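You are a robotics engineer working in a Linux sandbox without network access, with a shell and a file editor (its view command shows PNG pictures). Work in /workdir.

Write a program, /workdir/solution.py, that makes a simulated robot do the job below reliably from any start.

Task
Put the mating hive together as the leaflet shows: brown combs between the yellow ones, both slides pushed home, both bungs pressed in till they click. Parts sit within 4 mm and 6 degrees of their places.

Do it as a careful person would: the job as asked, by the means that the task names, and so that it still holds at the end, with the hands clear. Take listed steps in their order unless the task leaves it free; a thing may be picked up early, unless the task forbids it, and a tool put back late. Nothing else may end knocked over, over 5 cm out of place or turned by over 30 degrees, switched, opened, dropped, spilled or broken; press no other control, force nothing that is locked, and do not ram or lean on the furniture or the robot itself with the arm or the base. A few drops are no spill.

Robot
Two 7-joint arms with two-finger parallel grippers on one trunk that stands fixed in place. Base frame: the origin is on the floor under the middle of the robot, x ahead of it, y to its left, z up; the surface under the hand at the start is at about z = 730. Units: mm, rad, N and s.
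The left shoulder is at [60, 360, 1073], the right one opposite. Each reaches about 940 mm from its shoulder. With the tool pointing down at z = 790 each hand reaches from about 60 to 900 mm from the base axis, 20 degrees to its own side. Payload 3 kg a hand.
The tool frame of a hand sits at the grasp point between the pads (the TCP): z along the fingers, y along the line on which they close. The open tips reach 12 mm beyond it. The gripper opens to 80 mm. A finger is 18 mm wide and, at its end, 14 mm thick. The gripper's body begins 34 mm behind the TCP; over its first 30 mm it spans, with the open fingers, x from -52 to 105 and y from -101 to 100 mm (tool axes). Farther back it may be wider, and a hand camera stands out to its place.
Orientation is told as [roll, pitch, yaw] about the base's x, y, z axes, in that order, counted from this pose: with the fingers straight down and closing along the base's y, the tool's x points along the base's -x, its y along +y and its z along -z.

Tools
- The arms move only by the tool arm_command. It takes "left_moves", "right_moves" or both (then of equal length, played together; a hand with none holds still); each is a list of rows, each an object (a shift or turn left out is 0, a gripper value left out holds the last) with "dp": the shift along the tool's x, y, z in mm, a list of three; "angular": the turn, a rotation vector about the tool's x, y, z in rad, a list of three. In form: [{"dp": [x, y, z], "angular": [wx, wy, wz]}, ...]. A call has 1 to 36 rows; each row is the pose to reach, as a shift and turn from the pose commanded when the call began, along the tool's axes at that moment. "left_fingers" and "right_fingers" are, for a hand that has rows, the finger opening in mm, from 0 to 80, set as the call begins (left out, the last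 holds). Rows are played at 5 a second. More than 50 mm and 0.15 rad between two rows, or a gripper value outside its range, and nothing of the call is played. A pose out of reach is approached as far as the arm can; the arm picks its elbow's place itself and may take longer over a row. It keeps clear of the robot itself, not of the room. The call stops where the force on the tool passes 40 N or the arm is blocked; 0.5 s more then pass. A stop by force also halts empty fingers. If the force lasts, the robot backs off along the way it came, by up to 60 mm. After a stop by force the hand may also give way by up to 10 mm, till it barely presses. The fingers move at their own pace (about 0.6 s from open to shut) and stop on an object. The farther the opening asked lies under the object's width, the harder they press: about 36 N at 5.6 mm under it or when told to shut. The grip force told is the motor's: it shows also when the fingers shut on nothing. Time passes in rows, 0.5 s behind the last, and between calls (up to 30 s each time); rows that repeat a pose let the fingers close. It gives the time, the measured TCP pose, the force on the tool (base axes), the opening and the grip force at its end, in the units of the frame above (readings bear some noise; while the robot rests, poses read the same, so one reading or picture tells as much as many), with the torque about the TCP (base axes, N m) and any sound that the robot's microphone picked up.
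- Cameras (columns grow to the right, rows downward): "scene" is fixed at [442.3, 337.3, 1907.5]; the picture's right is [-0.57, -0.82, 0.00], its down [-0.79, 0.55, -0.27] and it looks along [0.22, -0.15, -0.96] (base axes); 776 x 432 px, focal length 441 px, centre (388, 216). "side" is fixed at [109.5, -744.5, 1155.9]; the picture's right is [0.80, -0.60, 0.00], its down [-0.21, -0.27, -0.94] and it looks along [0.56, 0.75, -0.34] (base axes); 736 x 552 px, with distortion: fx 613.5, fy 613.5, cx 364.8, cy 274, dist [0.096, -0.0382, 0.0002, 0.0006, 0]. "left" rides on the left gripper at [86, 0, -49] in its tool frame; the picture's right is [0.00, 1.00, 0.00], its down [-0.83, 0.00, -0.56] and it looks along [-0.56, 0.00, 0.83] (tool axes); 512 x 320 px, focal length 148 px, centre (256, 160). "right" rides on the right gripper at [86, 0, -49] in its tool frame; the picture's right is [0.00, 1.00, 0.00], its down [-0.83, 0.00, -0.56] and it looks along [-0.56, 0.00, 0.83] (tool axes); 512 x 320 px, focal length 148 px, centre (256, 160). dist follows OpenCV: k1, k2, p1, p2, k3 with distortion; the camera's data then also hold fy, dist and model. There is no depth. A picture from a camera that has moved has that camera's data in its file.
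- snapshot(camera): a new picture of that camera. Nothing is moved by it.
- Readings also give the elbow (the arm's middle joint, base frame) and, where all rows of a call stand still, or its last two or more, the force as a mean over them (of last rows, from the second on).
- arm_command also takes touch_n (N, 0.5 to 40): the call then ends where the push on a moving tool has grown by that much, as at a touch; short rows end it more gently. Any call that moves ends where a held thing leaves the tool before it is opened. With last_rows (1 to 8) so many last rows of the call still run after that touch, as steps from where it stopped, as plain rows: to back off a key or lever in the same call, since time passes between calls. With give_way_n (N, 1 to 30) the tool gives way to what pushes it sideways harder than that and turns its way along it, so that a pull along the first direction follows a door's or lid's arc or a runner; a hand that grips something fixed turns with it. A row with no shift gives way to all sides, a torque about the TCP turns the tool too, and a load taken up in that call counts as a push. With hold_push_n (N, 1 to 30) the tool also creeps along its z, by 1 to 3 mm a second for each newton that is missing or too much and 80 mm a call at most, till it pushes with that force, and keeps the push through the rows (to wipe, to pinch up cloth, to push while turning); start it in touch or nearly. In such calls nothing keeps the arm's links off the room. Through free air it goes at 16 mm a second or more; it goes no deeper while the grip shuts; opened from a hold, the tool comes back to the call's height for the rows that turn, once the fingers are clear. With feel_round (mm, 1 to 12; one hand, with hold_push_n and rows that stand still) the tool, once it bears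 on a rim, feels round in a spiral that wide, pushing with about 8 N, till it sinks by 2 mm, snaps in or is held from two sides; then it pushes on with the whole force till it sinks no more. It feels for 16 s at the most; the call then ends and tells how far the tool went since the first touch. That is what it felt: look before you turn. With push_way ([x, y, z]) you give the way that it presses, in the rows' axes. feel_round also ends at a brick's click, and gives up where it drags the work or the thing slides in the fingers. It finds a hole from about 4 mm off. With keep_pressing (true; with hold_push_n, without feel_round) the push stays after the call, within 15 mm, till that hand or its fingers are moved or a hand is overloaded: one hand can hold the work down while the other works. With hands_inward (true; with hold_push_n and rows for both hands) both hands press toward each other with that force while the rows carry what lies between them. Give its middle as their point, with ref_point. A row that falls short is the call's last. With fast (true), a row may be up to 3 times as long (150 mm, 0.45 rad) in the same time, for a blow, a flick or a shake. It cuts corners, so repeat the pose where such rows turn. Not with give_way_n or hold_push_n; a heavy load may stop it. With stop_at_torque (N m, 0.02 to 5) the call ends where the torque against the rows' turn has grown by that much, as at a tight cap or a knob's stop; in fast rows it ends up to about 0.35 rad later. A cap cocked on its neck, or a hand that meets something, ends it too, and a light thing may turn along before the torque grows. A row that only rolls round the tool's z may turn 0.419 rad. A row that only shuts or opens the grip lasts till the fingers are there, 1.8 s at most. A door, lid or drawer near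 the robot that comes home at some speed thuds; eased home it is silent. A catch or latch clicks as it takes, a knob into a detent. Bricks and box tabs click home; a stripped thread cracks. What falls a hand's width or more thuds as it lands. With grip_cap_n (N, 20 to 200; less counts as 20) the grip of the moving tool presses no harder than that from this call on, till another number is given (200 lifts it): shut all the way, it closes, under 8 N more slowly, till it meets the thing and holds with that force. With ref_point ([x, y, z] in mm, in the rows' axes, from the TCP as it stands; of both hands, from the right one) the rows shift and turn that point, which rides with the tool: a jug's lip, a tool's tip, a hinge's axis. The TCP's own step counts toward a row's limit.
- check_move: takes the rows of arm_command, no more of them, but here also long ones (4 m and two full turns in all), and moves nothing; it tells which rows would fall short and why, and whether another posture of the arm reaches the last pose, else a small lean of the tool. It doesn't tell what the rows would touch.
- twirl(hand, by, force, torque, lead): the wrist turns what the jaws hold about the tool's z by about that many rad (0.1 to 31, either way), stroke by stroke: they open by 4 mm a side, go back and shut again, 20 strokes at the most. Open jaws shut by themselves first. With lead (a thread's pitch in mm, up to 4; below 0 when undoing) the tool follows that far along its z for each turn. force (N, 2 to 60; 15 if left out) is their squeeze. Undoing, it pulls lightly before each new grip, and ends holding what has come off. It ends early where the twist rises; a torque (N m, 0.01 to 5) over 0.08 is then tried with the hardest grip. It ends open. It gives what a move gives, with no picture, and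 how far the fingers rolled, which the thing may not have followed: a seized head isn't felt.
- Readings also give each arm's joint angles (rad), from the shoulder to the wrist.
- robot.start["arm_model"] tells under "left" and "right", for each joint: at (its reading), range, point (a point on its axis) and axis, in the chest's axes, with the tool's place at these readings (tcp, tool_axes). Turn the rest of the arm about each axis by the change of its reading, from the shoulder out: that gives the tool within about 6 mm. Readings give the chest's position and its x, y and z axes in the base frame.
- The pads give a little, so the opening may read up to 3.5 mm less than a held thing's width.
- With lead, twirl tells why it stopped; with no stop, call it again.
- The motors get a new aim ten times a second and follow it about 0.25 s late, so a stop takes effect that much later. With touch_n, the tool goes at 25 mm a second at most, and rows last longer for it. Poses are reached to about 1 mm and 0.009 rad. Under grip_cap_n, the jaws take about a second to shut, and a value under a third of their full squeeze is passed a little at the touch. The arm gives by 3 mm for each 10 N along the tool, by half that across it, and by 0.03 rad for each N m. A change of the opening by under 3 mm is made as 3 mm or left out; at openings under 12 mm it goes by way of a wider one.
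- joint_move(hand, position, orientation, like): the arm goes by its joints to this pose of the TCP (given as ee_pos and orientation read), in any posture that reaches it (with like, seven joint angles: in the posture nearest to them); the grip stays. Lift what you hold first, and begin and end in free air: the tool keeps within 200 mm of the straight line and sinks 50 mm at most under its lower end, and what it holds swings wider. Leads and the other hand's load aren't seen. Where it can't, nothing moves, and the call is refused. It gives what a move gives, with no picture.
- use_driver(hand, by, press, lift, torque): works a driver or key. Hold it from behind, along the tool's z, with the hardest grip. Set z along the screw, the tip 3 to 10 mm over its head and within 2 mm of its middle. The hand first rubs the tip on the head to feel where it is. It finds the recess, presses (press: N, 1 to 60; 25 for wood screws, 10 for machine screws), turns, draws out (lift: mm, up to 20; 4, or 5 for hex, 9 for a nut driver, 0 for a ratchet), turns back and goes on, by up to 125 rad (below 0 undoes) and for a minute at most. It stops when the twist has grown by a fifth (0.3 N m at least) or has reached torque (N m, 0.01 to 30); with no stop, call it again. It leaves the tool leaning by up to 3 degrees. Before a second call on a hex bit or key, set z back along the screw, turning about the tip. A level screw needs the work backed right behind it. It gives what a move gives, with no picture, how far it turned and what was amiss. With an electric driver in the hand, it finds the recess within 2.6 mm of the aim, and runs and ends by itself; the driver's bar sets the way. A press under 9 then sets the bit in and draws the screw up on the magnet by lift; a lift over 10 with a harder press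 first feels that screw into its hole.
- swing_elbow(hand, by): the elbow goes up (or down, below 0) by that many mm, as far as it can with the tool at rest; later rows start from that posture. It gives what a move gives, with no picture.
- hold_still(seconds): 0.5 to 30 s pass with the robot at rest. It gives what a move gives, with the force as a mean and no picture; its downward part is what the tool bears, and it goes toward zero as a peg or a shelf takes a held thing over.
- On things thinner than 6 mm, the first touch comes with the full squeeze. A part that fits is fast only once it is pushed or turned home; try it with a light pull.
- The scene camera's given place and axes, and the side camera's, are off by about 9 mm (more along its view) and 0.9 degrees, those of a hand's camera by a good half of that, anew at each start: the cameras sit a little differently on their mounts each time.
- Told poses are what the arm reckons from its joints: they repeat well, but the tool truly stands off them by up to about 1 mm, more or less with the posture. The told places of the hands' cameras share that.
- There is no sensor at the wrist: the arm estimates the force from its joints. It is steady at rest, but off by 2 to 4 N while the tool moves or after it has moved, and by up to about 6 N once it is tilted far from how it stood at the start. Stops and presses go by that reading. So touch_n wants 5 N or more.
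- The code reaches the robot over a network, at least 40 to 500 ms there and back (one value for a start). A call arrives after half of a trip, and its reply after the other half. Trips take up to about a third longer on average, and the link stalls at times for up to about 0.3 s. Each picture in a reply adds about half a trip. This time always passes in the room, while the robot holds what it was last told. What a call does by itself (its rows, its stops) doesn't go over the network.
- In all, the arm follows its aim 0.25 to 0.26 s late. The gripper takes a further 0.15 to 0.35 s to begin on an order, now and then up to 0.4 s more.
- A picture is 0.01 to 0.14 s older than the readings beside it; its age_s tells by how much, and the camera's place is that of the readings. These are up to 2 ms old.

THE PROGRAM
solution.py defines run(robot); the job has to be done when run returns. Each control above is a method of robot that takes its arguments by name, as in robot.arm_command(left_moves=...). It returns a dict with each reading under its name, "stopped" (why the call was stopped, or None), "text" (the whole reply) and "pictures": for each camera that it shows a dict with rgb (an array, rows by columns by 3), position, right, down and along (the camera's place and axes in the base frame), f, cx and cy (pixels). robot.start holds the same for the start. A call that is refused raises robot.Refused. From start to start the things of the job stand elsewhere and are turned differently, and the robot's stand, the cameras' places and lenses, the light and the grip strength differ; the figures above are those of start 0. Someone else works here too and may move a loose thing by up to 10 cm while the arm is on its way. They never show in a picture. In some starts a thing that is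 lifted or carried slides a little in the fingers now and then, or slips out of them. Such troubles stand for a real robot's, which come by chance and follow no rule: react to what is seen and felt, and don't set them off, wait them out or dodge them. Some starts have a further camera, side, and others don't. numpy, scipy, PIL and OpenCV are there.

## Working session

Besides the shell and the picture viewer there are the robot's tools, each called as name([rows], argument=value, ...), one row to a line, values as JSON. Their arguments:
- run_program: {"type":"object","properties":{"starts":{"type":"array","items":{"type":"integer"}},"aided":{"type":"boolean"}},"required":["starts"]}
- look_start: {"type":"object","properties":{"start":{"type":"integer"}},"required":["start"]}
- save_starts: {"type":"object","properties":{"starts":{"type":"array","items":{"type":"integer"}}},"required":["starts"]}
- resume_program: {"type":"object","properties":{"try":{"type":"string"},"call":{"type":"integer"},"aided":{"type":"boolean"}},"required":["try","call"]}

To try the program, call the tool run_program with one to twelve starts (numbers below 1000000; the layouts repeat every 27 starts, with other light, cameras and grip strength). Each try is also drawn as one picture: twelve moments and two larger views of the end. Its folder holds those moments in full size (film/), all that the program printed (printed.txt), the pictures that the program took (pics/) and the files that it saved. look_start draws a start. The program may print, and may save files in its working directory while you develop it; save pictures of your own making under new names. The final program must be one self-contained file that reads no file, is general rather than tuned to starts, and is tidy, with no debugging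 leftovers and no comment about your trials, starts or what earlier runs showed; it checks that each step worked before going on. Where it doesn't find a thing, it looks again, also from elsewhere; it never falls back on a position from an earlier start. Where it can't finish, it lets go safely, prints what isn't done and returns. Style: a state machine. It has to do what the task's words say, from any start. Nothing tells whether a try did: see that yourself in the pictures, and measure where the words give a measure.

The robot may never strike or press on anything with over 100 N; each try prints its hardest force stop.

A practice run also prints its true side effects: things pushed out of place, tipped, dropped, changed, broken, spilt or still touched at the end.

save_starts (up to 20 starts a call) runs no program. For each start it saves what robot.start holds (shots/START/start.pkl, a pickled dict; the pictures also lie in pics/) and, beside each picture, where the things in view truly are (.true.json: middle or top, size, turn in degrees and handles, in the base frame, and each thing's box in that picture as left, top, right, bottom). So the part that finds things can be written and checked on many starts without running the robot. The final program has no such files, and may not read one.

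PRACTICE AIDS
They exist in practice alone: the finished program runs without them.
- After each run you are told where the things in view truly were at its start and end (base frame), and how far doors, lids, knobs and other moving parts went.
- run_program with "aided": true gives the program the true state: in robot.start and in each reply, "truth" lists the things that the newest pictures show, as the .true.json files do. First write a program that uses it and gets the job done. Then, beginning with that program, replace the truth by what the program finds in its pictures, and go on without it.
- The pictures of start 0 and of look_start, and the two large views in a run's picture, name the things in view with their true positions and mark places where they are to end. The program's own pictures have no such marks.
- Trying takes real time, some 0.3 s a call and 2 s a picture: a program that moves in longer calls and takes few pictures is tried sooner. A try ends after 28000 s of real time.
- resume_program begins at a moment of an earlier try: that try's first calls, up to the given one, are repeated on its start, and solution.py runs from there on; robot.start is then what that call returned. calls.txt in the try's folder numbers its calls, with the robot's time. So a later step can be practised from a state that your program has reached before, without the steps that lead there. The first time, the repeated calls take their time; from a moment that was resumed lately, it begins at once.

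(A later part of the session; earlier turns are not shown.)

```bash
cd /workdir && cat src/h_job.py
```

```text
# ---------------------------------------------------------- the state machine

# Poses of the left hand (x, y, z, yaw, tilt), mirrored for the right one: two rounds of the bench, and out of the way.
TOURS = ([(600, 300, 1080, 0, -15), (690, 170, 1060, -35, -5), (790, 300, 1050, 0, 3), (700, 400, 1050, -90, -15),
          (690, 500, 1060, 30, -8)],
         [(640, 110, 1040, 0, -12), (770, 130, 1050, -40, 12), (700, 280, 1040, 40, -10), (780, 430, 1050, 10, 5),
          (620, 450, 1040, -30, -18)])
PARKING = (490, 400, 1060, -50, 15)
PATIENCE = 8  # Setbacks in one step.
MOST_MOVES = 20  # Plans for one step.
TIME_LIMIT = 2400
NUDGES = np.array([(0, 0), (0, 0), (1, 0), (-1, 0), (0, 1), (0, -1), (1, 1), (-1, 1), (-1, -1), (1, -1),
                   (2, 0), (-2, 0), (0, 2), (0, -2)])
PLAY = {"floor": 2.0, "feeder": 1.7, "roof": 1.9}


def vantage(hand, x, y, z, yaw, tilt):
    return tool_pose(x, y * SIDE[hand], z, yaw * SIDE[hand], tilt)


class State(Enum):
    SURVEY = auto()
    CHOOSE = auto()
    PLAN = auto()
    APPROACH = auto()
    GRIP = auto()
    DRAG = auto()
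    PULL = auto()
    CARRY = auto()
    INSERT = auto()
    RELEASE = auto()
    PUSH = auto()
    CHECK = auto()
    REVIEW = auto()
    RECOVER = auto()
    SEARCH = auto()
    FINISH = auto()
    END = auto()


class Job:
    """Each state is a method of the same name that gives the next state."""

    def __init__(self, robot):
        self.arms, self.bench, self.steps = Arms(robot), Bench(), leaflet()
        self.step, self.move, self.origin, self.lost, self.likely = self.steps[0], None, None, None, []
        self.reviews, self.tours = ["roof", None], 0

    def run(self, state=State.SURVEY):
        while state is not State.END:
            try:
                state = getattr(self, state.name.lower())()
            except (Trouble, Lost, self.arms.robot.Refused) as setback:
                print(f"{self.step.name}: {setback}")
                self.step.setbacks += 1
                self.lost = getattr(setback, "thing", None)
                hopeless = self.step.setbacks > PATIENCE + 3 * bool(self.bench.held)
                state = State.END if state is State.FINISH else State.FINISH if hopeless else State.RECOVER

    # Helpers

    def go(self, hand, end, opening, **options):
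        """Takes a hand, with what it holds, to a pose by a clear route."""
        arms = self.arms
        load = self.bench.held if self.bench.held and self.bench.held.hand == hand else None
        if max(apart(arms.tool(hand), end)) < 1.5 and (load or abs(arms.opening(hand) - opening) < 3):
            return
        path = route(hand, arms.tool(hand), end, max(opening, arms.opening(hand)), self.bench.standing, load)
        if path is None:
            raise Trouble("no clear route")
        arms.travel(hand, *path, fingers=None if load else opening, **options)

    def park(self, hand):
        self.go(hand, vantage(hand, *PARKING), 80)
        if self.arms.wound_up(hand):
            self.arms.unwind(hand)
        self.arms.raise_elbow(hand)

    def unwind(self, hand):
        """Has a wound-up arm change its posture, high up and as much nearer to its shoulder as that takes."""
        arms = self.arms
        high = shift(z=max(TABLE + 300 - arms.tool(hand)[2, 3], 1)) @ arms.tool(hand)
        inward = (vantage(hand, *PARKING) - high)[:3, 3] * [1, 1, 0]
        for share in (0, 0.3, 0.6):
            arms.move(hand, shift(*inward * share) @ high, pace=15)
            if arms.tool(hand)[2, 3] < TABLE + 200 or arms.unwind(hand):
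                break

    def reach(self, hand, end, opening):
        """Takes an empty hand to its next work, with the other one out of the way."""
        self.park(OTHER[hand])
        self.go(hand, end, opening)
        if self.arms.wound_up(hand):
            self.unwind(hand)
            self.go(hand, end, opening)
        self.arms.raise_elbow(hand)

    def rise(self, hand, height=HOVER):
        tool = self.arms.tool(hand)
        self.arms.travel(hand, above(tool, 2), above(tool, 25), within_reach(hand, above(tool, height)), pace=15)

    def look(self):
        return [self.arms.snapshot(hand) for hand in HANDS]

    def tour(self):
        """Views of the whole bench from the free hands, from other places than the last time."""
        views, held = [], self.bench.held
        hands = without(HANDS, held and held.hand)
        for hand in hands:
            self.park(hand)
        if held:
            self.withdraw()
            self.go(held.hand, shift(z=40) @ vantage(held.hand, *PARKING), 0, pace=25, spin=5)
        for hand in hands:
            for spot in TOURS[self.tours % 2]:
                self.go(hand, vantage(hand, *spot), 80)
                views.append(self.arms.snapshot(hand))
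            self.park(hand)
        self.tours += 1
        return views

    def circle(self, spot, height):
        """Views of one spot from all round it, from that height over it or as low as there is room."""
        hand, views = "left" if spot[1] > 0 else "right", []
        for twist_angle in (70, -10, -90, -170):
            turned = Posture(hand, tool_pose(max(spot[0], 560), *spot[1:])).twisted(twist_angle)
            ends = (within_reach(hand, turned @ shift(z / 3, 0, -z)) for z in range(int(height), 400, 15))
            for end in itertools.islice((end for end in ends if hand_clear(hand, end, 80, self.bench.standing, 20)), 1):
                self.reach(hand, end, 80)
            views.append(self.arms.snapshot(hand))
        return views

    def hunt(self, thing, views, radius):
        """Searches these views for a part that may have fallen over, and looks from close by if they leave a doubt."""
        bench, last = self.bench, thing.pose
        if bench.find_fallen(thing, views, radius, self.likely) and thing.kind != "bung":
            return True
        if bench.find_fallen(thing, self.circle(thing.middle, 30 + 1.2 * thing.shape.radius), 50, self.likely):
            return True
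        bench.hand_over(thing, last)
        return False

    def holding(self, offset):
        """The tool pose that has the held thing at that offset from its place."""
        return self.move.place.at(offset) @ inverse(self.move.thing.pose)

    def watch(self, margin=0.22):
        """Measures the thing in hand and its host in the same pictures; gives how far out of its place it is."""
        thing, hand, _, place, _ = self.move
        views = self.look()
        self.bench.measure_held(thing, views, margin)
        if place.host:
            self.bench.measure(place.host, views, (5, 3, 2))
        return place.miss(self.arms.tool(hand) @ thing.pose)[0]

    def align(self, offset):
        for _ in range(3):
            self.arms.travel(self.move.hand, self.holding(offset), pace=5, touch_n=9)
            self.watch()
            if max(apart(self.arms.aims[self.move.hand], self.holding(offset))) < 0.8:
                break

    def thread(self, first, last, aside):
        """Takes the thing in hand past a catch, trying a little to each side if it snags."""
        thing, hand, _, place, _ = self.move
        level = thing.kind == "floor"  # Its thin edge is stroked down over the slot till it finds it.
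        across = np.array([UP, 0 * UP]) if level else turn("z", 25 * self.step.setbacks)[:2, :3]
        stroke = 2.5 * UP * level
        marks = ((first + 4, 1), (0.8 * first + 0.2 * last, 1), (0.2 * first + 0.8 * last, -1), (last, 0))
        for nudge in NUDGES[:4 if level else None] @ across * PLAY.get(thing.kind, 1.4):
            offsets = [place.outward * out + stroke * share + aside + nudge for out, share in marks]
            self.align(offsets[0])
            touched = self.arms.move(hand, *map(self.holding, offsets), pace=1.5, touch_n=8)
            if touched:
                self.check_grip()
                self.arms.travel(hand, shift(*place.host.pose[:3, :3] @ place.outward * 3) @ self.arms.tool(hand), pace=2)
            if self.watch(0.1 if touched else 0.22) < last + 2.5 and not touched:
                return
        raise Trouble("it doesn't go in")

    def check_grip(self):
        if self.arms.opening(self.move.hand) < self.move.grip.width / 2:
            raise Trouble("the fingers are empty")

    def withdraw(self):
        """Eases the thing in hand out of where it is."""
        thing, hand = self.move[:2]
        tool, way = self.arms.tool(hand), 22 * UP
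        if thing.kind == "floor":
            slot = self.steps[0].places(self.bench.all("body")[0])[0]
            out, aside = slot.miss(tool @ thing.pose)
            if -5 < out < 134 and np.linalg.norm(aside) < 7:
                way = slot.host.pose[:3, :3] @ slot.outward * (136 - out)
        self.arms.travel(hand, shift(*way) @ tool, pace=5)

    def let_go(self, thing, opening, host=None):
        hand = thing.hand
        self.bench.hand_over(thing, self.arms.tool(hand) @ thing.pose, host=host)
        self.arms.fingers(hand, opening)

    def next_step(self):
        return next((step for step in self.steps if not step.done), None)

    # States

    def survey(self):
        wanted, views = Counter(step.kind for step in self.steps) + Counter(["body"]), []
        for _ in range(3):
            views += self.tour()
            self.bench.things = identify(views[-20:])
            missing = wanted - Counter(thing.kind for thing in self.bench.things)
            if not missing and all(thing.match + thing.weakest > 1.04 for thing in self.bench.things if thing.kind not in FRAMES):
                break
        if missing:
            print("Not found:", ", ".join(missing))
        Planner.edge = Finder(views, self.bench.things).edge()
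        return State.FINISH if missing else State.CHOOSE

    def choose(self):
        step = self.next_step()
        if self.reviews and self.reviews[0] == (step and step.kind):
            return State.REVIEW
        self.step = step or self.step
        return State.PLAN if step else State.FINISH

    def plan(self):
        step, things = self.step, self.bench.things
        step.plans += 1
        if step.setbacks > PATIENCE or step.plans > MOST_MOVES or self.arms.reply["clock"] > TIME_LIMIT:
            return State.FINISH
        parts = [step.thing] if step.thing else without(self.bench.all(step.kind), *(other.thing for other in self.steps))
        body, places = self.bench.all("body")[0], step.places(self.bench.all(step.host)[0])
        planners = [Planner(part, things) for part in sorted(parts, key=lambda part: (bool(part.host), part.rests))]
        ideas = [lambda: step.entered() and step.pushes < 3 and planners[0].push(step.place()),
                 lambda: step.kind == "grid" and parts[0].host and Stands(body, things).better(step, parts[0], 1.5),
                 *(partial(planner.direct if planner.thing.host else planner.find, places) for planner in planners),
                 lambda: step.entered() and planners[0].push(step.place()),
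                 lambda: planners[0].thing.host and planners[0].find(places),
                 lambda: (step.entered() or not step.thing) and Stands(body, things).better(step, planners[0].thing),
                 lambda: planners[0].make_room(places, Planner.find),
                 lambda: planners[0].slide(places),
                 lambda: planners[0].make_room(places, Planner.slide),
                 lambda: not planners[0].thing.host and Stands(body, things).aside(step, planners[0].thing)]
        self.move = next(filter(None, (idea() for idea in ideas)), None)
        if self.move is None and max(step.misses()) < 7:
            print(f"{step.name}: it may be a little off its place, but can't be reached to mend that")
            step.accept()
            return State.CHOOSE
        if self.move is None:
            step.setbacks += 2
            raise Trouble("no way to do it")
        return {Transfer: State.APPROACH, Pull: State.PULL, Push: State.PUSH}[type(self.move)]

    def approach(self):
        thing, hand, grip, _, _ = self.move
        planned = thing.pose
        self.reach(hand, above(planned @ grip.taking, HOVER), grip.opening)
        self.bench.locate(thing, self.look())
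        return State.PLAN if max(apart(planned, thing.pose)) > 5 else State.GRIP

    def grip(self):
        thing, hand, grip, place, track = self.move
        arms = self.arms
        arms.travel(hand, above(thing.pose @ grip.taking, 28), pace=15)
        self.bench.locate(thing, [arms.snapshot(hand)], (4, 2))
        tool = thing.pose @ grip.taking
        arms.move(hand, above(tool, 28), above(tool, 2), tool, pace=3, touch_n=9)
        if max(apart(arms.tool(hand), tool)) > 2.5 or not -4 < arms.fingers(hand, 0) - grip.width < 4 + abs(grip.cant) / 2:
            thing.failed_grips.append((hand, grip))
            raise Trouble("the fingers didn't get hold of the part")
        if track:
            return State.DRAG
        self.origin = place if thing.host and thing.host.kind in ("body", "crown") else present_place(thing)
        self.bench.hand_over(thing, gripped(inverse(arms.tool(hand)) @ thing.pose, grip), hand)
        return State.CARRY

    def drag(self):
        thing, hand, grip, _, track = self.move
        # Scraping over the bench would shake the floor slide out, so once that is in the body is lifted a little.
        lift, tools = shift(z=12 if self.steps[0].thing else 2), [pose @ grip.pose for pose in track]
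        try:
            self.arms.travel(hand, lift @ self.arms.tool(hand), *(lift @ tool for tool in tools), pace=10, spin=2.5)
            self.arms.travel(hand, tools[-1], pace=3)
        finally:
            reached = self.arms.tool(hand) @ inverse(grip.pose)
            self.bench.relocate(thing, on_table(*reached[:2, 3], yaw_of(reached)))
        self.arms.fingers(hand, grip.opening)
        self.rise(hand)
        self.bench.measure(thing, self.look(), (10, 6, 3, 2))
        return State.PLAN

    def pull(self):
        thing, hand, point, press, way = self.move
        arms, planned = self.arms, thing.pose
        self.reach(hand, above(press, HOVER), 0)
        self.bench.measure(thing, self.look())
        if max(apart(planned, thing.pose)) > 5:
            return State.PLAN
        moved = (thing.middle - apply(planned, thing.shape.middle)) * [1, 1, 0]
        arms.travel(hand, shift(*moved) @ press, pace=12)
        if not arms.move(hand, shift(*moved - 24 * UP) @ press, pace=1.2, touch_n=7):
            raise Lost(thing)
        start = arms.tool(hand)
        arms.move(hand, shift(*way - moved) @ start, pace=6, hold_push_n=12, push_way=(start[:3, :3].T @ -UP).tolist())
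        poses = towed(thing, point + moved, (arms.tool(hand) - start)[:3, 3] * [1, 1, 0])
        thing.pose, thing.rests = laid_flat(thing, poses[-1]), True
        self.rise(hand)
        self.bench.measure(thing, self.look(), (12, 6, 3, 2), [poses[0], laid_flat(thing, poses[len(poses) // 2])])
        return State.PLAN

    def carry(self):
        thing, hand, grip, place, _ = self.move
        self.withdraw()
        self.go(hand, self.holding(place.way[0]), grip.width, pace=25, spin=5)
        return State.INSERT

    def insert(self):
        thing, hand, grip, place, _ = self.move
        arms, end = self.arms, place.way[-1] @ place.outward
        out = self.watch(margin=0)
        if place.catches:
            before = place.outward * (place.catches[0][0] + 4)
            arms.travel(hand, *map(self.holding, [*place.way[:-1][:2], before]), pace=5, touch_n=9)
        for first, out in place.catches:
            # The roof has to pass the crown board, which may lie a little off the body, before it meets the body.
            crown = thing.kind == "roof" and first > 15 and next(step for step in self.steps if step.kind == "crown")
            self.thread(first, out, crown.place().miss(crown.thing.pose)[1] if crown else 0)
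        if out > end + 9:
            arms.travel(hand, self.holding(place.outward * (end + 6)), pace=5, touch_n=10)
        firm = thing.kind == "gate" and bool(place.host)
        arms.move(hand, self.holding(place.outward * (end or (-8 if firm else -1.5))), pace=1.2, touch_n=16 if firm else 7)
        self.check_grip()
        return State.RELEASE

    def release(self):
        thing, hand, grip, place, _ = self.move
        self.let_go(thing, letting_go(thing, grip, place), place.host)
        if not place.host:
            thing.pose, thing.rests = place.settled, place is not self.origin or stands_on_bench(place.pose)
        elif place.host.kind == self.step.host:
            self.step.thing, self.step.pushes = thing, 0
        self.rise(hand, 45)
        return State.PLAN if self.step.entered() else State.CHECK

    def push(self):
        thing, hand, poke = self.move
        step, arms, place = self.step, self.arms, self.step.place()

        def tool(out):
            return place.host.pose @ shift(*place.outward * out) @ poke

        self.reach(hand, above(tool(max(step.misses()[0], 0) + 9), 45), 0)
        self.bench.locate(thing, self.look(), place=place)
        if step.seated():
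            step.accept()
            return State.CHOOSE
        if not step.entered():
            raise Trouble("it isn't in its way in")
        start, clicks = tool(max(step.misses()[0], 0) + 9), arms.clicks
        step.pushes += 1
        arms.travel(hand, above(start, 45), above(start, 2), start, pace=5, touch_n=9)
        if thing.kind == "floor":
            arms.move(hand, tool(-3), pace=2, touch_n=12)
        else:
            for depth, pace in ((5, 2), (10, 2), (15, 2), (20, 2), (30, 1 + step.pushes * 2)):
                if arms.move(hand, tool(-depth), pace=pace) or arms.clicks > clicks:
                    break
            step.clicked |= arms.clicks > clicks
        arms.travel(hand, tool(9), above(tool(9), 45), pace=8, fingers=None)
        thing.pose = place.host.pose @ place.pose
        return State.CHECK

    def check(self):
        thing, step = self.move.thing, self.step
        if not (thing.host and thing.host.kind == step.host):
            self.bench.locate(thing, self.look(), (8, 5, 3, 2))
            return State.CHOOSE
        views = self.look()
        self.bench.locate(thing, views, place=step.place())
        if not step.seated():
            self.rise(self.move.hand, 50)
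            self.bench.locate(thing, views + self.look(), place=step.place())
        if not step.seated():
            raise Trouble("it isn't home")
        step.accept()
        return State.CHOOSE

    def review(self):
        """Looks over the parts that later work can shift, before the roof goes on and at the end."""
        body, kinds = self.bench.all("body")[0], ("floor", "crown" if self.reviews.pop(0) else "roof")
        x, y, _ = apply(body.pose, [0, -50, 0])
        hand = "left" if y > 20 else "right"
        self.reach(hand, within_reach(hand, tool_pose(x, y, TABLE + 235, yaw_of(body.pose) + 90, 5)), 80)
        views = self.look()
        for step in self.steps:
            if step.done and step.kind in kinds:
                self.bench.locate(step.thing, views, place=step.place())
                if step.seated(0.7):
                    step.accept()
                else:
                    step.done, step.pushes = False, 0
        return State.CHOOSE

    def recover(self):
        arms, held = self.arms, self.bench.held
        self.likely = []
        if self.step.kind == "roof" and not self.step.thing:  # The crown board may have shifted into its way.
            self.reviews = ["roof", None]
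        if held and arms.fingers(held.hand, 0) < self.move.grip.width / 2:
            self.let_go(held, 30)
            self.lost, self.likely = held, [self.origin, self.move.place]
        elif held and not self.lost and (self.step.setbacks % 2 == 0 or self.step.setbacks > PATIENCE):
            held.failed_grips.append((held.hand, self.move.grip))
            self.move = self.move._replace(place=self.origin)
        for hand in without(HANDS, self.bench.held and self.bench.held.hand):
            if arms.tool(hand)[2, 3] < TABLE + 230:
                if isinstance(self.move, Transfer) and 2 < arms.opening(hand) < self.move.grip.opening - 3:
                    arms.fingers(hand, min(arms.opening(hand) + 8, self.move.grip.opening))
                self.rise(hand)
        for hand in filter(arms.wound_up, HANDS):
            if self.bench.held and held.hand == hand and held.kind == "floor":
                self.withdraw()
            self.unwind(hand)
        if self.bench.held:
            return State.SEARCH if self.lost else State.CARRY
        return State.SEARCH if self.lost or self.step.setbacks % 2 == 0 else State.CHOOSE

    def search(self):
        """Looks for a lost thing from here, then from all round it; failing that, looks at everything again."""
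        lost, bench, dropped = self.lost, self.bench, bool(self.likely)
        may_lie = lost and lost.kind in PARTS and not bench.held
        found = lost and not dropped and bench.find_again(lost, self.look(), 170, 0.5)
        if may_lie and not found:
            found = self.hunt(lost, self.circle(np.r_[lost.middle[:2], TABLE], 200 + lost.shape.radius), 200)
        if not found:
            views = self.tour()
            for thing in [thing for thing in bench.standing if not thing.host and thing is not lost]:
                try:
                    bench.measure(thing, nearest_views(views, thing, 5))
                except Lost:
                    bench.find_again(thing, views, 170, 0.4)
            if lost and not (self.hunt(lost, views, 450) if may_lie else bench.find_again(lost, views, 450, 0.4)):
                raise Lost(lost)
        if dropped:
            self.step.claim(lost, bench.all(self.step.host)[0])
        for step in self.steps:
            step.done = step.done and step.seated(0.7)
        return State.CARRY if bench.held else State.CHOOSE

    def finish(self):
        for step in self.steps:
            if not step.done:
                print("Not done:", step.name)
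        held = self.bench.held
        if held:
            hand, tool = held.hand, self.arms.tool(held.hand)
            lowest = apply(tool @ held.pose, held.shape.corners)[:, 2].min()
            self.arms.move(hand, shift(z=TABLE - lowest) @ tool, pace=4, touch_n=7)
            self.let_go(held, self.move.grip.opening)
            self.rise(hand)
        for hand in HANDS:
            self.park(hand)
        return State.END
```

```bash
cd /workdir && cat dev/tp; echo ------; cat dev/tj; echo -----; (time dev/tp > /tmp/tp.out 2>&1) 2> /tmp/tp.time &
sleep 1
```

```text
#!/bin/bash
export OMP_NUM_THREADS=1 OPENBLAS_NUM_THREADS=1; cd /workdir; L=${1:-"list(range(27))"}
python dev/t_plan.py "$L[::2]" > /tmp/a & python dev/t_plan.py "$L[1::2]" > /tmp/b; wait; cat /tmp/a /tmp/b | sort -n
------
#!/bin/bash
cd /workdir; export OMP_NUM_THREADS=1; (timeout ${3:-560} python dev/t_job.py 0 $1 "$2" >/tmp/h0 2>&1 & timeout ${3:-560} python dev/t_job.py 1 $1 "$2" >/tmp/h1 2>&1; wait); sort -n /tmp/h0 /tmp/h1
-----
```

```bash
cd /workdir && cat src/a_geom.py src/b_model.py src/e_arm.py
```

```text
"""Assembles the mating hive in the order of its leaflet.

Every part has a small polyhedral model.  The parts are found by colour in the
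cameras' pictures, measured by fitting the models' edges, gripped in a way that
is both within reach and clear of the neighbours, guided in under the eyes of
both hand cameras, and measured again where they sit.  Units: mm, N, degrees.
"""
import itertools
from collections import Counter, namedtuple
from dataclasses import dataclass, replace
from enum import Enum, auto
from functools import cached_property, lru_cache, partial

import cv2
import numpy as np
from scipy.ndimage import gaussian_filter
from scipy.sparse import csr_matrix
from scipy.sparse.csgraph import dijkstra
from scipy.spatial import ConvexHull
from scipy.spatial.transform import Rotation

HANDS = ("left", "right")
TABLE = 730.0
UP = np.array([0.0, 0.0, 1.0])


# ------------------------------------------------------------------ geometry

def shift(x=0.0, y=0.0, z=0.0):
    T = np.eye(4)
    T[:3, 3] = x, y, z
    return T


def turn(axis, degrees):
    T = np.eye(4)
    i, j = {"x": (1, 2), "y": (2, 0), "z": (0, 1)}[axis]
    T[i, i] = T[j, j] = np.cos(np.radians(degrees))
    T[j, i] = np.sin(np.radians(degrees))
    T[i, j] = -T[j, i]
    return T


def frame(position, axes):
    T = shift(*position)
    T[:3, :3] = Rotation.from_matrix(axes).as_matrix()
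    return T


def twist(step):
    """The pose for a shift step[:3] and a rotation vector step[3:] (rad)."""
    T = shift(*step[:3])
    T[:3, :3] = Rotation.from_rotvec(step[3:]).as_matrix()
    return T


def untwist(T):
    return np.r_[T[:3, 3], Rotation.from_matrix(T[:3, :3]).as_rotvec()]


def inverse(T):
    return np.linalg.inv(T)


def apply(T, points):
    return np.asarray(points, float) @ T[:3, :3].T + T[:3, 3]


def unit(v):
    v = np.asarray(v, float)
    return v / np.maximum(np.linalg.norm(v, axis=-1, keepdims=True), 1e-9)


def on_table(x, y, yaw):
    return shift(x, y, TABLE) @ turn("z", yaw)


def yaw_of(T):
    return np.degrees(np.arctan2(T[1, 0], T[0, 0]))


def lean_of(T):
    return np.degrees(np.arccos(np.clip(T[2, 2], -1, 1)))


def stands_on_bench(T):
    return lean_of(T) < 5 and abs(T[2, 3] - TABLE) < 2.5


def wrap(degrees):
    return (degrees + 180) % 360 - 180


def apart(A, B):
    """Distance and angle between two poses."""
    cosine = (np.trace(A[:3, :3].T @ B[:3, :3]) - 1) / 2
    return np.linalg.norm(A[:3, 3] - B[:3, 3]), np.degrees(np.arccos(np.clip(cosine, -1, 1)))


def between(A, B, share):
    """The pose that share of the way from A to B."""
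    turned = A @ twist(np.r_[0, 0, 0, untwist(inverse(A) @ B)[3:] * share])
    return frame(A[:3, 3] + (B[:3, 3] - A[:3, 3]) * share, turned[:3, :3])


def box(colour, x, y, z):
    return colour, np.array(list(itertools.product(x, y, z)), float)


def prism(colour, axis, span, outline):
    """A convex outline drawn out along one axis."""
    return colour, np.array([np.insert(np.array(p, float), axis, s) for s in span for p in outline])


def disc(colour, x, y, radius, z, sides=20):
    a = np.arange(sides) * 2 * np.pi / sides
    return prism(colour, 2, z, np.c_[x + radius * np.cos(a), y + radius * np.sin(a)])


def mirrored(axis, *solids):
    flip = np.where(np.arange(3) == axis, -1, 1)
    return list(solids) + [(colour, corners * flip) for colour, corners in solids]


class Shape:
    """A union of convex solids, each of one colour, with points along its edges and on its faces."""

    def __init__(self, solids, spacing=3.0):
        self.solids = [corners for _, corners in solids]
        self.corners = np.vstack(self.solids)
        self.low, self.high = self.corners.min(0), self.corners.max(0)
        self.middle, self.radius = (self.low + self.high) / 2, np.linalg.norm(self.high - self.low) / 2
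        self.colours = np.array([COLOURS.index(colour) for colour, _ in solids])
        faces, edges, skin, first = [], [], [], 0
        for _, corners in solids:
            planes = []
            for plane in ConvexHull(corners).equations:
                if all(plane[:3] @ known[:3] < 0.99999 for known in planes):
                    planes.append(plane)
            planes = np.array(planes)
            touch = abs(corners @ planes[:, :3].T + planes[:, 3]) < 0.02
            for i, j in itertools.combinations(range(len(corners)), 2):
                shared = np.flatnonzero(touch[i] & touch[j])
                if len(shared) >= 2:
                    count = max(1, int(np.linalg.norm(corners[i] - corners[j]) / spacing))
                    edges += [(first + i, first + j, (k + 0.5) / count, *planes[shared[:2], :3].ravel())
                              for k in range(count)]
            skin += [self._face_points(corners[touch[:, k]], planes, k, len(faces)) for k in range(len(planes))]
            faces.append(planes)
            first += len(corners)
        self.planes = np.vstack(faces)
        self.starts = np.cumsum([0] + [len(planes) for planes in faces[:-1]])
        self.owner = np.repeat(np.arange(len(faces)), [len(planes) for planes in faces])
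        edges = np.array(edges)
        a, b = self.corners[edges[:, 0].astype(int)], self.corners[edges[:, 1].astype(int)]
        points = a + (b - a) * edges[:, 2:3]
        sides = edges[:, 3:].reshape(-1, 2, 3)
        bare = (self.distance(points + 0.3 * unit(sides.sum(1))) > 0.02)
        self.edge_source = edges[bare, :3]
        self.edge_points, self.edge_ways, self.edge_sides = points[bare], unit(b - a)[bare], sides[bare]
        self.edge_lots = (np.arange(bare.sum()) * 0.618034) % 1
        self.spacing = spacing
        skin = np.vstack(skin)
        skin = skin[self.distance(skin[:, :3] + 0.5 * skin[:, 3:6]) > 0.1]
        self.skin, self.skin_normals = skin[:, :3], skin[:, 3:6]
        self.skin_colours = self.colours[skin[:, 6].astype(int)]
        self.shell = np.vstack([self.corners, self.edge_points[self.edge_lots < 0.4], self.skin[::3]])

    @staticmethod
    def _face_points(corners, planes, k, solid, pitch=7.0):
        normal, middle = planes[k, :3], corners.mean(0)
        u = unit(np.cross(normal, np.eye(3)[np.argmin(abs(normal))]))
        v = np.cross(normal, u)
        grid = []
        for way in (u, v):
            reach = (corners - middle) @ way
            count = max(1, round(np.ptp(reach) / pitch))
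            grid.append(reach.min() + (np.arange(count) + 0.5) / count * np.ptp(reach))
        points = np.array([middle + a * u + b * v for a in grid[0] for b in grid[1]])
        points = points[(points @ planes[:, :3].T + planes[:, 3]).max(1) < 0.05]
        return np.c_[points, np.tile(np.r_[normal, solid], (len(points), 1))]

    def distance(self, points):
        """Signed distance of points from the shape; never more than the true one."""
        heights = points @ self.planes[:, :3].T + self.planes[:, 3]
        return np.maximum.reduceat(heights, self.starts, axis=1).min(1)

    def cast(self, origin, ways):
        """For rays from one origin: the range to the first hit (inf for none) and the face hit."""
        ways = np.where(abs(ways) < 1e-9, 1e-9, ways)
        near, far = (self.low - origin) / ways, (self.high - origin) / ways
        leave = np.maximum(near, far).min(1)
        rays = np.flatnonzero((np.minimum(near, far).max(1) <= leave) & (leave > 0))
        reach, face = np.full(len(ways), np.inf), np.zeros(len(ways), int)
        if len(rays):
            slope = (ways[rays] @ self.planes[:, :3].T).astype(np.float32)
            slope[slope == 0] = 1e-9
            t = -(self.planes[:, :3] @ origin + self.planes[:, 3]).astype(np.float32) / slope
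            entries = np.where(slope < 0, t, -np.inf)
            enter = np.maximum.reduceat(entries, self.starts, axis=1)
            leave = np.minimum.reduceat(np.where(slope > 0, t, np.inf), self.starts, axis=1)
            enter[(enter > leave) | (enter <= 0)] = np.inf
            solid = enter.argmin(1)
            reach[rays] = enter[np.arange(len(rays)), solid]
            face[rays] = np.where(self.owner == solid[:, None], entries, -np.inf).argmax(1)
        return reach, face


# -------------------------------------------------------------------- models

# Each paint against the bench, in logarithms: brightness, red less green, blue less green; then their spreads.
PAINTS = {"table": ((-0.03, -0.02, -0.03), (0.32, 0.07, 0.10)), "blue": ((0.30, -0.59, 0.50), (0.50, 0.10, 0.10)),
          "red": ((-0.05, 0.42, 0.14), (0.40, 0.16, 0.12)), "green": ((-0.15, -0.62, 0.00), (0.40, 0.20, 0.13)),
          "white": ((0.70, -0.34, 0.31), (0.35, 0.07, 0.08)), "wood": ((0.60, -0.16, -0.02), (0.22, 0.07, 0.09)),
          "brown": ((-0.20, 0.02, 0.03), (0.50, 0.08, 0.14)), "cork": ((0.15, -0.04, -0.03), (0.20, 0.06, 0.08)),
          "pine": ((0.40, -0.07, 0.00), (0.25, 0.04, 0.07)), "dark": ((-1.00, 0.00, -0.15), (0.50, 0.20, 0.25)),
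          "wax": ((-0.45, 0.11, -0.08), (0.45, 0.055, 0.22)), "yellow": ((0.00, -0.14, -0.62), (0.60, 0.08, 0.25))}
COLOURS = list(PAINTS) + ["metal", "any", "robot"]
ROBOT = COLOURS.index("robot")
TO_PAINT = np.array([[1 / 3, 1, 0], [1 / 3, -1, -1], [1 / 3, 0, 1]])
TINTS = np.array([mean for mean, _ in PAINTS.values()] + [[np.nan] * 3] * 3) @ np.linalg.inv(TO_PAINT)
TINTS[[COLOURS.index("brown"), COLOURS.index("cork")]] = np.nan  # Brighter or darker than what is round them, by the light.

# The body's x runs from the entrance to the feeder; the floor slide goes in from its -y side.
NOTCHES = [-103.5 + 35 * k for k in range(5)]
FRAMES = ("comb", "foundation")
PARTS = ("floor", "gate", "grid", "feeder", *FRAMES, "crown", "bung", "roof")
GROOVE = 61.5
HOLES = (-80.0, 80.0)
RACK_SLOTS = [shift(x, 0, 18) for x in (-80, -40, 0, 40, 80)]
BLOCK_SLOTS = [shift(x, 0, 6) for x in (-25, 25)]


def make_shapes():
    teeth = [(-122, NOTCHES[0] - 9.2)] + [(x + 9.2, x + 25.8) for x in NOTCHES[:-1]] + [(NOTCHES[-1] + 9.2, 54)]
    pegs = [(-97.5, -89.3), (89.3, 97.5)] + [(x + 9.3, x + 30.7) for x in (-80, -40, 0, 40)]
    solids = {
        "body": [box("wood", (-136, 136), (-69, 69), (0, 8)), box("wood", (-171.5, -136), (-49.7, 49.7), (0, 16.5)),
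                 box("any", (-122, 122), (-55, 55), (13, 17)), box("dark", (-100, 100), (-69.03, -68), (8, 12.8)),
                 box("dark", (-136.03, -135), (-23, 23), (16.5, 30))]
        + mirrored(0, box("blue", (122, 136), (-69, 69), (8, 125)))
        + mirrored(1, box("blue", (-122, 122), (55, 69), (8, 111)), box("blue", (-122, 122), (62, 69), (111, 125)),
                   box("metal", (-145, -142), (25, 36), (16.5, 69.5)), box("metal", (-142, -136), (31, 36), (16.5, 69.5)),
                   box("wood", (GROOVE - 6, GROOVE - 3), (49, 55), (17, 110)),
                   box("wood", (GROOVE + 3, GROOVE + 6), (49, 55), (17, 110)),
                   *[box("metal", x, (55.6, 62), (111, 117)) for x in teeth]),
        "floor": [prism("white", 2, (0, 3.5), [(-98.4, 0), (98.4, 0), (98.4, 121.5), (92, 127.5), (-92, 127.5), (-98.4, 121.5)]),
                  box("wood", (-105.5, 105.5), (-7.3, 0), (0.6, 15)), box("wood", (-11.3, 11.3), (-30.7, -7.3), (0.6, 19.3))],
        "gate": [box("red", (-2, 2), (-29.8, 29.8), (0, 74)), box("red", (-23.6, -2), (-7.6, 7.6), (57, 74))],
        "grid": [box("green", (-1.9, 1.9), (-54, 54), (0, 104))],
        "feeder": [box("white", (-21.1, 21.1), (-4, 4), (80, 98.4)), box("any", (-20, 20), (-48, 48), (0, 3))]
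        + mirrored(0, box("white", (21.1, 23.1), (-49.1, 49.1), (1.5, 98.4)))
        + mirrored(1, prism("white", 2, (1.5, 98.4), [(-23.1, 49.1), (23.1, 49.1), (21.1, 51.1), (-21.1, 51.1)])),
        "comb": [box("brown", (-8, 8), (-61, 61), (82, 92)), box("brown", (-7.4, 7.4), (-50, 50), (0, 82))],
        "foundation": [box("wood", (-8, 8), (-61, 61), (82, 92)), box("wood", (-7.4, 7.4), (-50, 50), (0, 82))],
        "crown": [box("wood", (-136.3, 136.3), (-69, 69), (1, 7)), box("wood", (-27, 27), (-7.3, 7.3), (7, 26)),
                  box("any", (-110, 110), (-45, 45), (0, 1))] + [disc("dark", x, 0, 13, (2, 7.03)) for x in HOLES],
        "bung": [disc("cork", 0, 0, 16.8, (7.7, 22.4)), disc("cork", 0, 0, 11.5, (0, 7.7))],
        "roof": [box("wood", (-152, 152), (-8.8, 8.8), (66, 89.3)),
                 prism("blue", 0, (-146, 146), [(-78, 0), (78, 0), (78, 34), (0, 66.5), (-78, 34)])]
        + mirrored(1, prism("red", 0, (-153, 153), [(0, 72), (88.7, 34), (88.7, 30.4), (0, 68.4)])),
        "block": [box("pine", (-44.8, 44.8), (-64.4, 64.4), (1.2, 6)), box("pine", (-22.2, 22.2), (-64.4, 64.4), (6, 25.7)),
                  box("any", (-35, 35), (-55, 55), (0, 1.2))] + mirrored(0, box("pine", (27.8, 44.8), (-64.4, 64.4), (6, 25.7))),
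        "rack": [box("pine", (-99.6, 99.6), (-69, 69), (1.8, 6)), box("any", (-90, 90), (-60, 60), (0, 1.8))]
        + mirrored(1, box("pine", (-99.6, 99.6), (55.3, 69), (6, 100)), box("pine", (-99.6, 99.6), (63, 69), (100, 106.5)),
                   *[box("pine", x, (55.6, 62), (100, 106)) for x in pegs]),
        "leaflet": [prism("white", 0, (-210, 210), [(0, 2), (125.5, 271), (128, 270), (2.5, 1)])],
    }
    return {kind: Shape(parts) for kind, parts in solids.items()}


SHAPES = make_shapes()
FINGER = Shape([prism("robot", 0, (-9.5, 9.5), [(0, 12), (13, 12), (0, -9), (15, -9)]),
                prism("robot", 0, (-11, 11), [(3, -9), (15, -9), (12, -34), (28, -34)])], 4)
PALM = Shape([prism("robot", 1, (-102, 102), [(-20, -34), (20, -34), (31, -75), (-31, -75), (31, -100), (-31, -100)])], 6)
WRIST = Shape([disc("robot", 0, 0, 50, (-290, -95), 10), box("robot", (-52, -20), (-20, 20), (-95, -45)),
               prism("robot", 1, (-16, 16), [(97, -41), (75, -55), (108, -63), (90, -79)]),
               prism("robot", 1, (-7, 7), [(78, -60), (88, -77), (25, -92), (25, -106)]),
               box("robot", (-25, 25), (-90, 90), (-148, -104))], 8)
PAD_OUTLINE = np.array([(8.75, 0, 10.3), (8.75, 9.3, 10.3), (8.75, 9.7, -5.1), (-8.75, 9.7, -5.1), (-8.75, 0, -5.1)])
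TOOL_DOWN = turn("y", 180)
CAMERA = frame([86, 0, -49], np.array([[0, 1, 0], [-0.828, 0, -0.561], [-0.561, 0, 0.828]]).T)


def hand_bodies(tool, opening, whole=True):
    """The shapes of a hand with their poses; its own camera has no view of the wrist."""
    fingers = [(FINGER, tool @ turn("z", side) @ shift(0, opening / 2, 0)) for side in (0, 180)]
    return fingers + [(PALM, tool)] + [(WRIST, tool)] * whole


class Thing:
    """A part or a fixture.  Its pose is in the base frame, or in the tool frame of the hand that holds it."""

    def __init__(self, kind, pose, rests=False, host=None):
        self.kind, self.shape, self.pose = kind, SHAPES[kind], pose
        self.rests, self.host, self.hand = rests, host, None
        self.match = self.weakest = self.seen = self.grain = self.paint = 0.0
        self.false_alarms, self.failed_grips = 0, []

    @property
    def middle(self):
        return apply(self.pose, self.shape.middle)

# ---------------------------------------------------------------- the arms

SIDE = {"left": 1, "right": -1}
OTHER = {"left": "right", "right": "left"}
UPPER_ARM, FOREARM, WRIST_OFFSET, HAND_LENGTH = 326.6, 392.8, 88.0, 207.0
FULL_STRETCH = 713.0
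TWIST_RANGE = (-195.0, 105.0)


class Trouble(Exception):
    """A step didn't go as planned."""


def tool_pose(x, y, z, yaw=0.0, tilt=0.0):
    """Fingers down, turned by yaw, and tilted away from the hand camera's side."""
    return shift(x, y, z) @ turn("z", yaw) @ turn("y", -tilt) @ TOOL_DOWN


class Posture:
    """How an arm with its elbow up reaches a tool pose."""

    def __init__(self, hand, tool):
        self.hand, self.tool = hand, tool
        self.shoulder = np.array([60.0, 360.0 * SIDE[hand], 1073.0])
        z = tool[:3, 2]
        flange = tool[:3, 3] - HAND_LENGTH * z
        forearm = (flange - self.shoulder) * [1, 1, 0]
        for _ in range(5):
            link = forearm - (forearm @ z) * z
            self.link = link / (np.sqrt(link @ link) + 1e-9)
            self.wrist = flange - WRIST_OFFSET * self.link
            line = self.wrist - self.shoulder
            self.stretch, level = np.sqrt(line @ line), np.hypot(line[0], line[1])
            cosine = (FOREARM ** 2 + self.stretch ** 2 - UPPER_ARM ** 2) / (2 * FOREARM * self.stretch)
            slope = np.arctan2(line[2], level) - np.arccos(min(cosine, 1))
            outward = line * [1, 1, 0] / level
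            forearm = outward * np.cos(slope - 0.212) + UP * np.sin(slope - 0.212)
        self.elbow = self.wrist - FOREARM * (outward * np.cos(slope) + UP * np.sin(slope))
        self.bend = np.degrees(np.arccos(np.clip(forearm @ z, -1, 1)))
        lift = outward * -np.sin(slope - 0.212) + UP * np.cos(slope - 0.212)
        self.roll = np.degrees(np.arccos(np.clip(-unit(z - (z @ forearm) * forearm) @ lift, -1, 1)))
        turned = np.degrees(np.arctan2(-self.link @ tool[:3, 1], -self.link @ tool[:3, 0])) * SIDE[hand]
        self.twist = (turned + 225) % 360 - 225

    @property
    def feasible(self):
        return (330 < self.stretch < FULL_STRETCH and 8 < self.bend < 160 and self.roll < 95
                and TWIST_RANGE[0] < self.twist < TWIST_RANGE[1])

    @property
    def strain(self):
        """Zero for an easy posture, about one next to a limit."""
        excess = [(self.stretch - 680) / 30, (35 - self.bend) / 25, (self.roll - 45) / 40,
                  (self.twist - 80) / 30, (-170 - self.twist) / 30]
        return float((np.maximum(excess, 0) ** 2).sum())

    def balls(self):
        """Centres and radii of balls that cover the wrist and the forearm."""
        flange = self.wrist + WRIST_OFFSET * self.link
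        centres = [flange + self.tool[:3, 2] * k for k in (-30, 30, 85)] + list(np.linspace(self.wrist, self.elbow, 6))
        return np.array(centres), np.array([58, 58, 56, 85, 80, 72, 72, 72, 80])

    def twisted(self, twist):
        return self.tool @ turn("z", (self.twist - twist) * SIDE[self.hand])


def within_reach(hand, tool):
    """The pose, drawn in toward the shoulder if it is too far out."""
    for _ in range(2):
        posture = Posture(hand, tool)
        excess = max(posture.stretch - FULL_STRETCH + 2, 0)
        tool = shift(*(unit((posture.shoulder - posture.wrist) * [1, 1, 0]) * excess)) @ tool
    return tool


def sweep(hand, start, end, step=20.0):
    """Poses from start to end on a straight line, turning the way round that the wrist allows."""
    twists = Posture(hand, start).twist, Posture(hand, end).twist
    axis = np.cross(start[:3, 2], end[:3, 2])
    tip = unit(axis) * np.arctan2(np.linalg.norm(axis), start[:3, 2] @ end[:3, 2])
    count = int(max(apart(start, end)[0] / step, abs(twists[1] - twists[0]) * 4 / step,
                    np.degrees(np.linalg.norm(tip)) * 4 / step)) + 1
    poses = []
    for share in np.arange(1, count) / count:
        tool = twist(np.r_[0, 0, 0, tip * share]) @ start
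        tool[:3, 3] = start[:3, 3] + (end[:3, 3] - start[:3, 3]) * share
        poses.append(Posture(hand, within_reach(hand, tool)).twisted(twists[0] + (twists[1] - twists[0]) * share))
    return poses + [end]


def paced(start, poses, pace, spin):
    """Rows along a path of poses: at most pace mm and spin degrees each, eased at both ends."""
    path = [start] + list(poses)
    marks = np.cumsum([0] + [max(d / pace, a / spin, 1e-6) for d, a in map(apart, path, path[1:])])
    count = int(np.ceil(marks[-1] + min(marks[-1], 2.0)))
    speeds = np.minimum(np.minimum(np.arange(1, count + 1), np.arange(count, 0, -1)) / 3, 1)
    rows = []
    for mark in np.cumsum(speeds) / speeds.sum() * marks[-1]:
        k = min(max(np.searchsorted(marks, mark), 1), len(marks) - 1)
        rows.append(between(path[k - 1], path[k], (mark - marks[k - 1]) / (marks[k] - marks[k - 1])))
    return rows


class Arms:
    """The robot's controls in terms of poses in the base frame."""

    def __init__(self, robot):
        self.robot, self.reply = robot, robot.start
        self.mounts = {camera: np.eye(4) for camera in HANDS + ("scene",)}
        self.aims = {hand: self.tool(hand) for hand in HANDS}
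        self.clicks = 0

    def tool(self, hand):
        axes = Rotation.from_euler("xyz", self.reply[hand + "_orientation"]).as_matrix()
        return frame(self.reply[hand + "_ee_pos"], axes) @ TOOL_DOWN

    def opening(self, hand):
        return self.reply[hand + "_opening"]

    def wound_up(self, hand):
        """Whether the shoulder's joints have crept far round against each other."""
        return max(abs(self.reply[hand + "_joint angles"][k]) for k in (0, 2)) > 1.3

    def raise_elbow(self, hand):
        """With the elbow back and out to the side, the shoulder would wind itself up on the next long reach."""
        _, nod, swivel, *_ = self.reply[hand + "_joint angles"]
        if nod < 0 and abs(np.sin(nod) * np.sin(swivel)) > 0.28 and not self.wound_up(hand):
            self.reply = self.robot.swing_elbow(hand=hand, by=45)
            self.aims[hand] = self.tool(hand)

    def unwind(self, hand):
        """Changes to the plain posture for the present pose; gives whether that was possible."""
        swing, nod, swivel, *rest = self.reply[hand + "_joint angles"]
        like = [np.radians(wrap(np.degrees(swing + swivel))), nod * np.cos(swivel), 0.0, *rest]
        try:
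            self.reply = self.robot.joint_move(hand=hand, position=list(self.reply[hand + "_ee_pos"]), like=like,
                                               orientation=list(self.reply[hand + "_orientation"]))
        except self.robot.Refused:
            return False
        self.aims[hand] = self.tool(hand)
        return True

    def play(self, hand, rows, fingers=None, **options):
        """Plays rows of poses; gives the reason if the arm stopped on the way."""
        for first in range(0, len(rows), 36):
            batch = rows[first:first + 36]
            steps = [untwist(inverse(self.aims[hand]) @ row) for row in batch]
            order = {hand + "_moves": [{"dp": s[:3].tolist(), "angular": s[3:].tolist()} for s in steps]}
            if fingers is not None:
                order[hand + "_fingers"] = float(fingers)
            self.reply = self.robot.arm_command(**order, **options)
            self.clicks += any(line.startswith("heard") and ("snap" in line or "click" in line)
                               for line in self.reply["text"].splitlines())
            miss = max(apart(self.tool(hand), batch[-1]))
            stopped = self.reply["stopped"] or ("out of reach" if "out of reach" in self.reply["text"] and miss > 6 else None)
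            # Rows count from the commanded pose, round which the joints' friction scatters the measured one.
            self.aims[hand] = between(batch[-1], self.tool(hand), 1.0 if stopped or miss > 3 else 0.3)
            if stopped:
                return stopped
        return None

    def move(self, hand, *poses, pace=35.0, spin=6.0, **options):
        rows = paced(self.aims[hand], poses, pace, spin)
        return self.play(hand, rows + rows[-1:], **options)

    def travel(self, hand, *poses, **options):
        """A move through what should be free air."""
        stopped = self.move(hand, *poses, **options)
        if stopped:
            raise Trouble(f"the {hand} arm stopped: {stopped}")

    def fingers(self, hand, opening):
        """Sets the fingers, once more if a stop halted them; gives the opening reached."""
        for _ in range(3):
            if not self.play(hand, [self.aims[hand]] * 4, fingers=opening):
                break
        return self.opening(hand)

    def snapshot(self, camera):
        picture = self.robot.snapshot(camera=camera)["pictures"][camera]
        return View(camera, picture, self.mounts, {hand: self.tool(hand) for hand in HANDS},
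                    {hand: self.opening(hand) for hand in HANDS})
```

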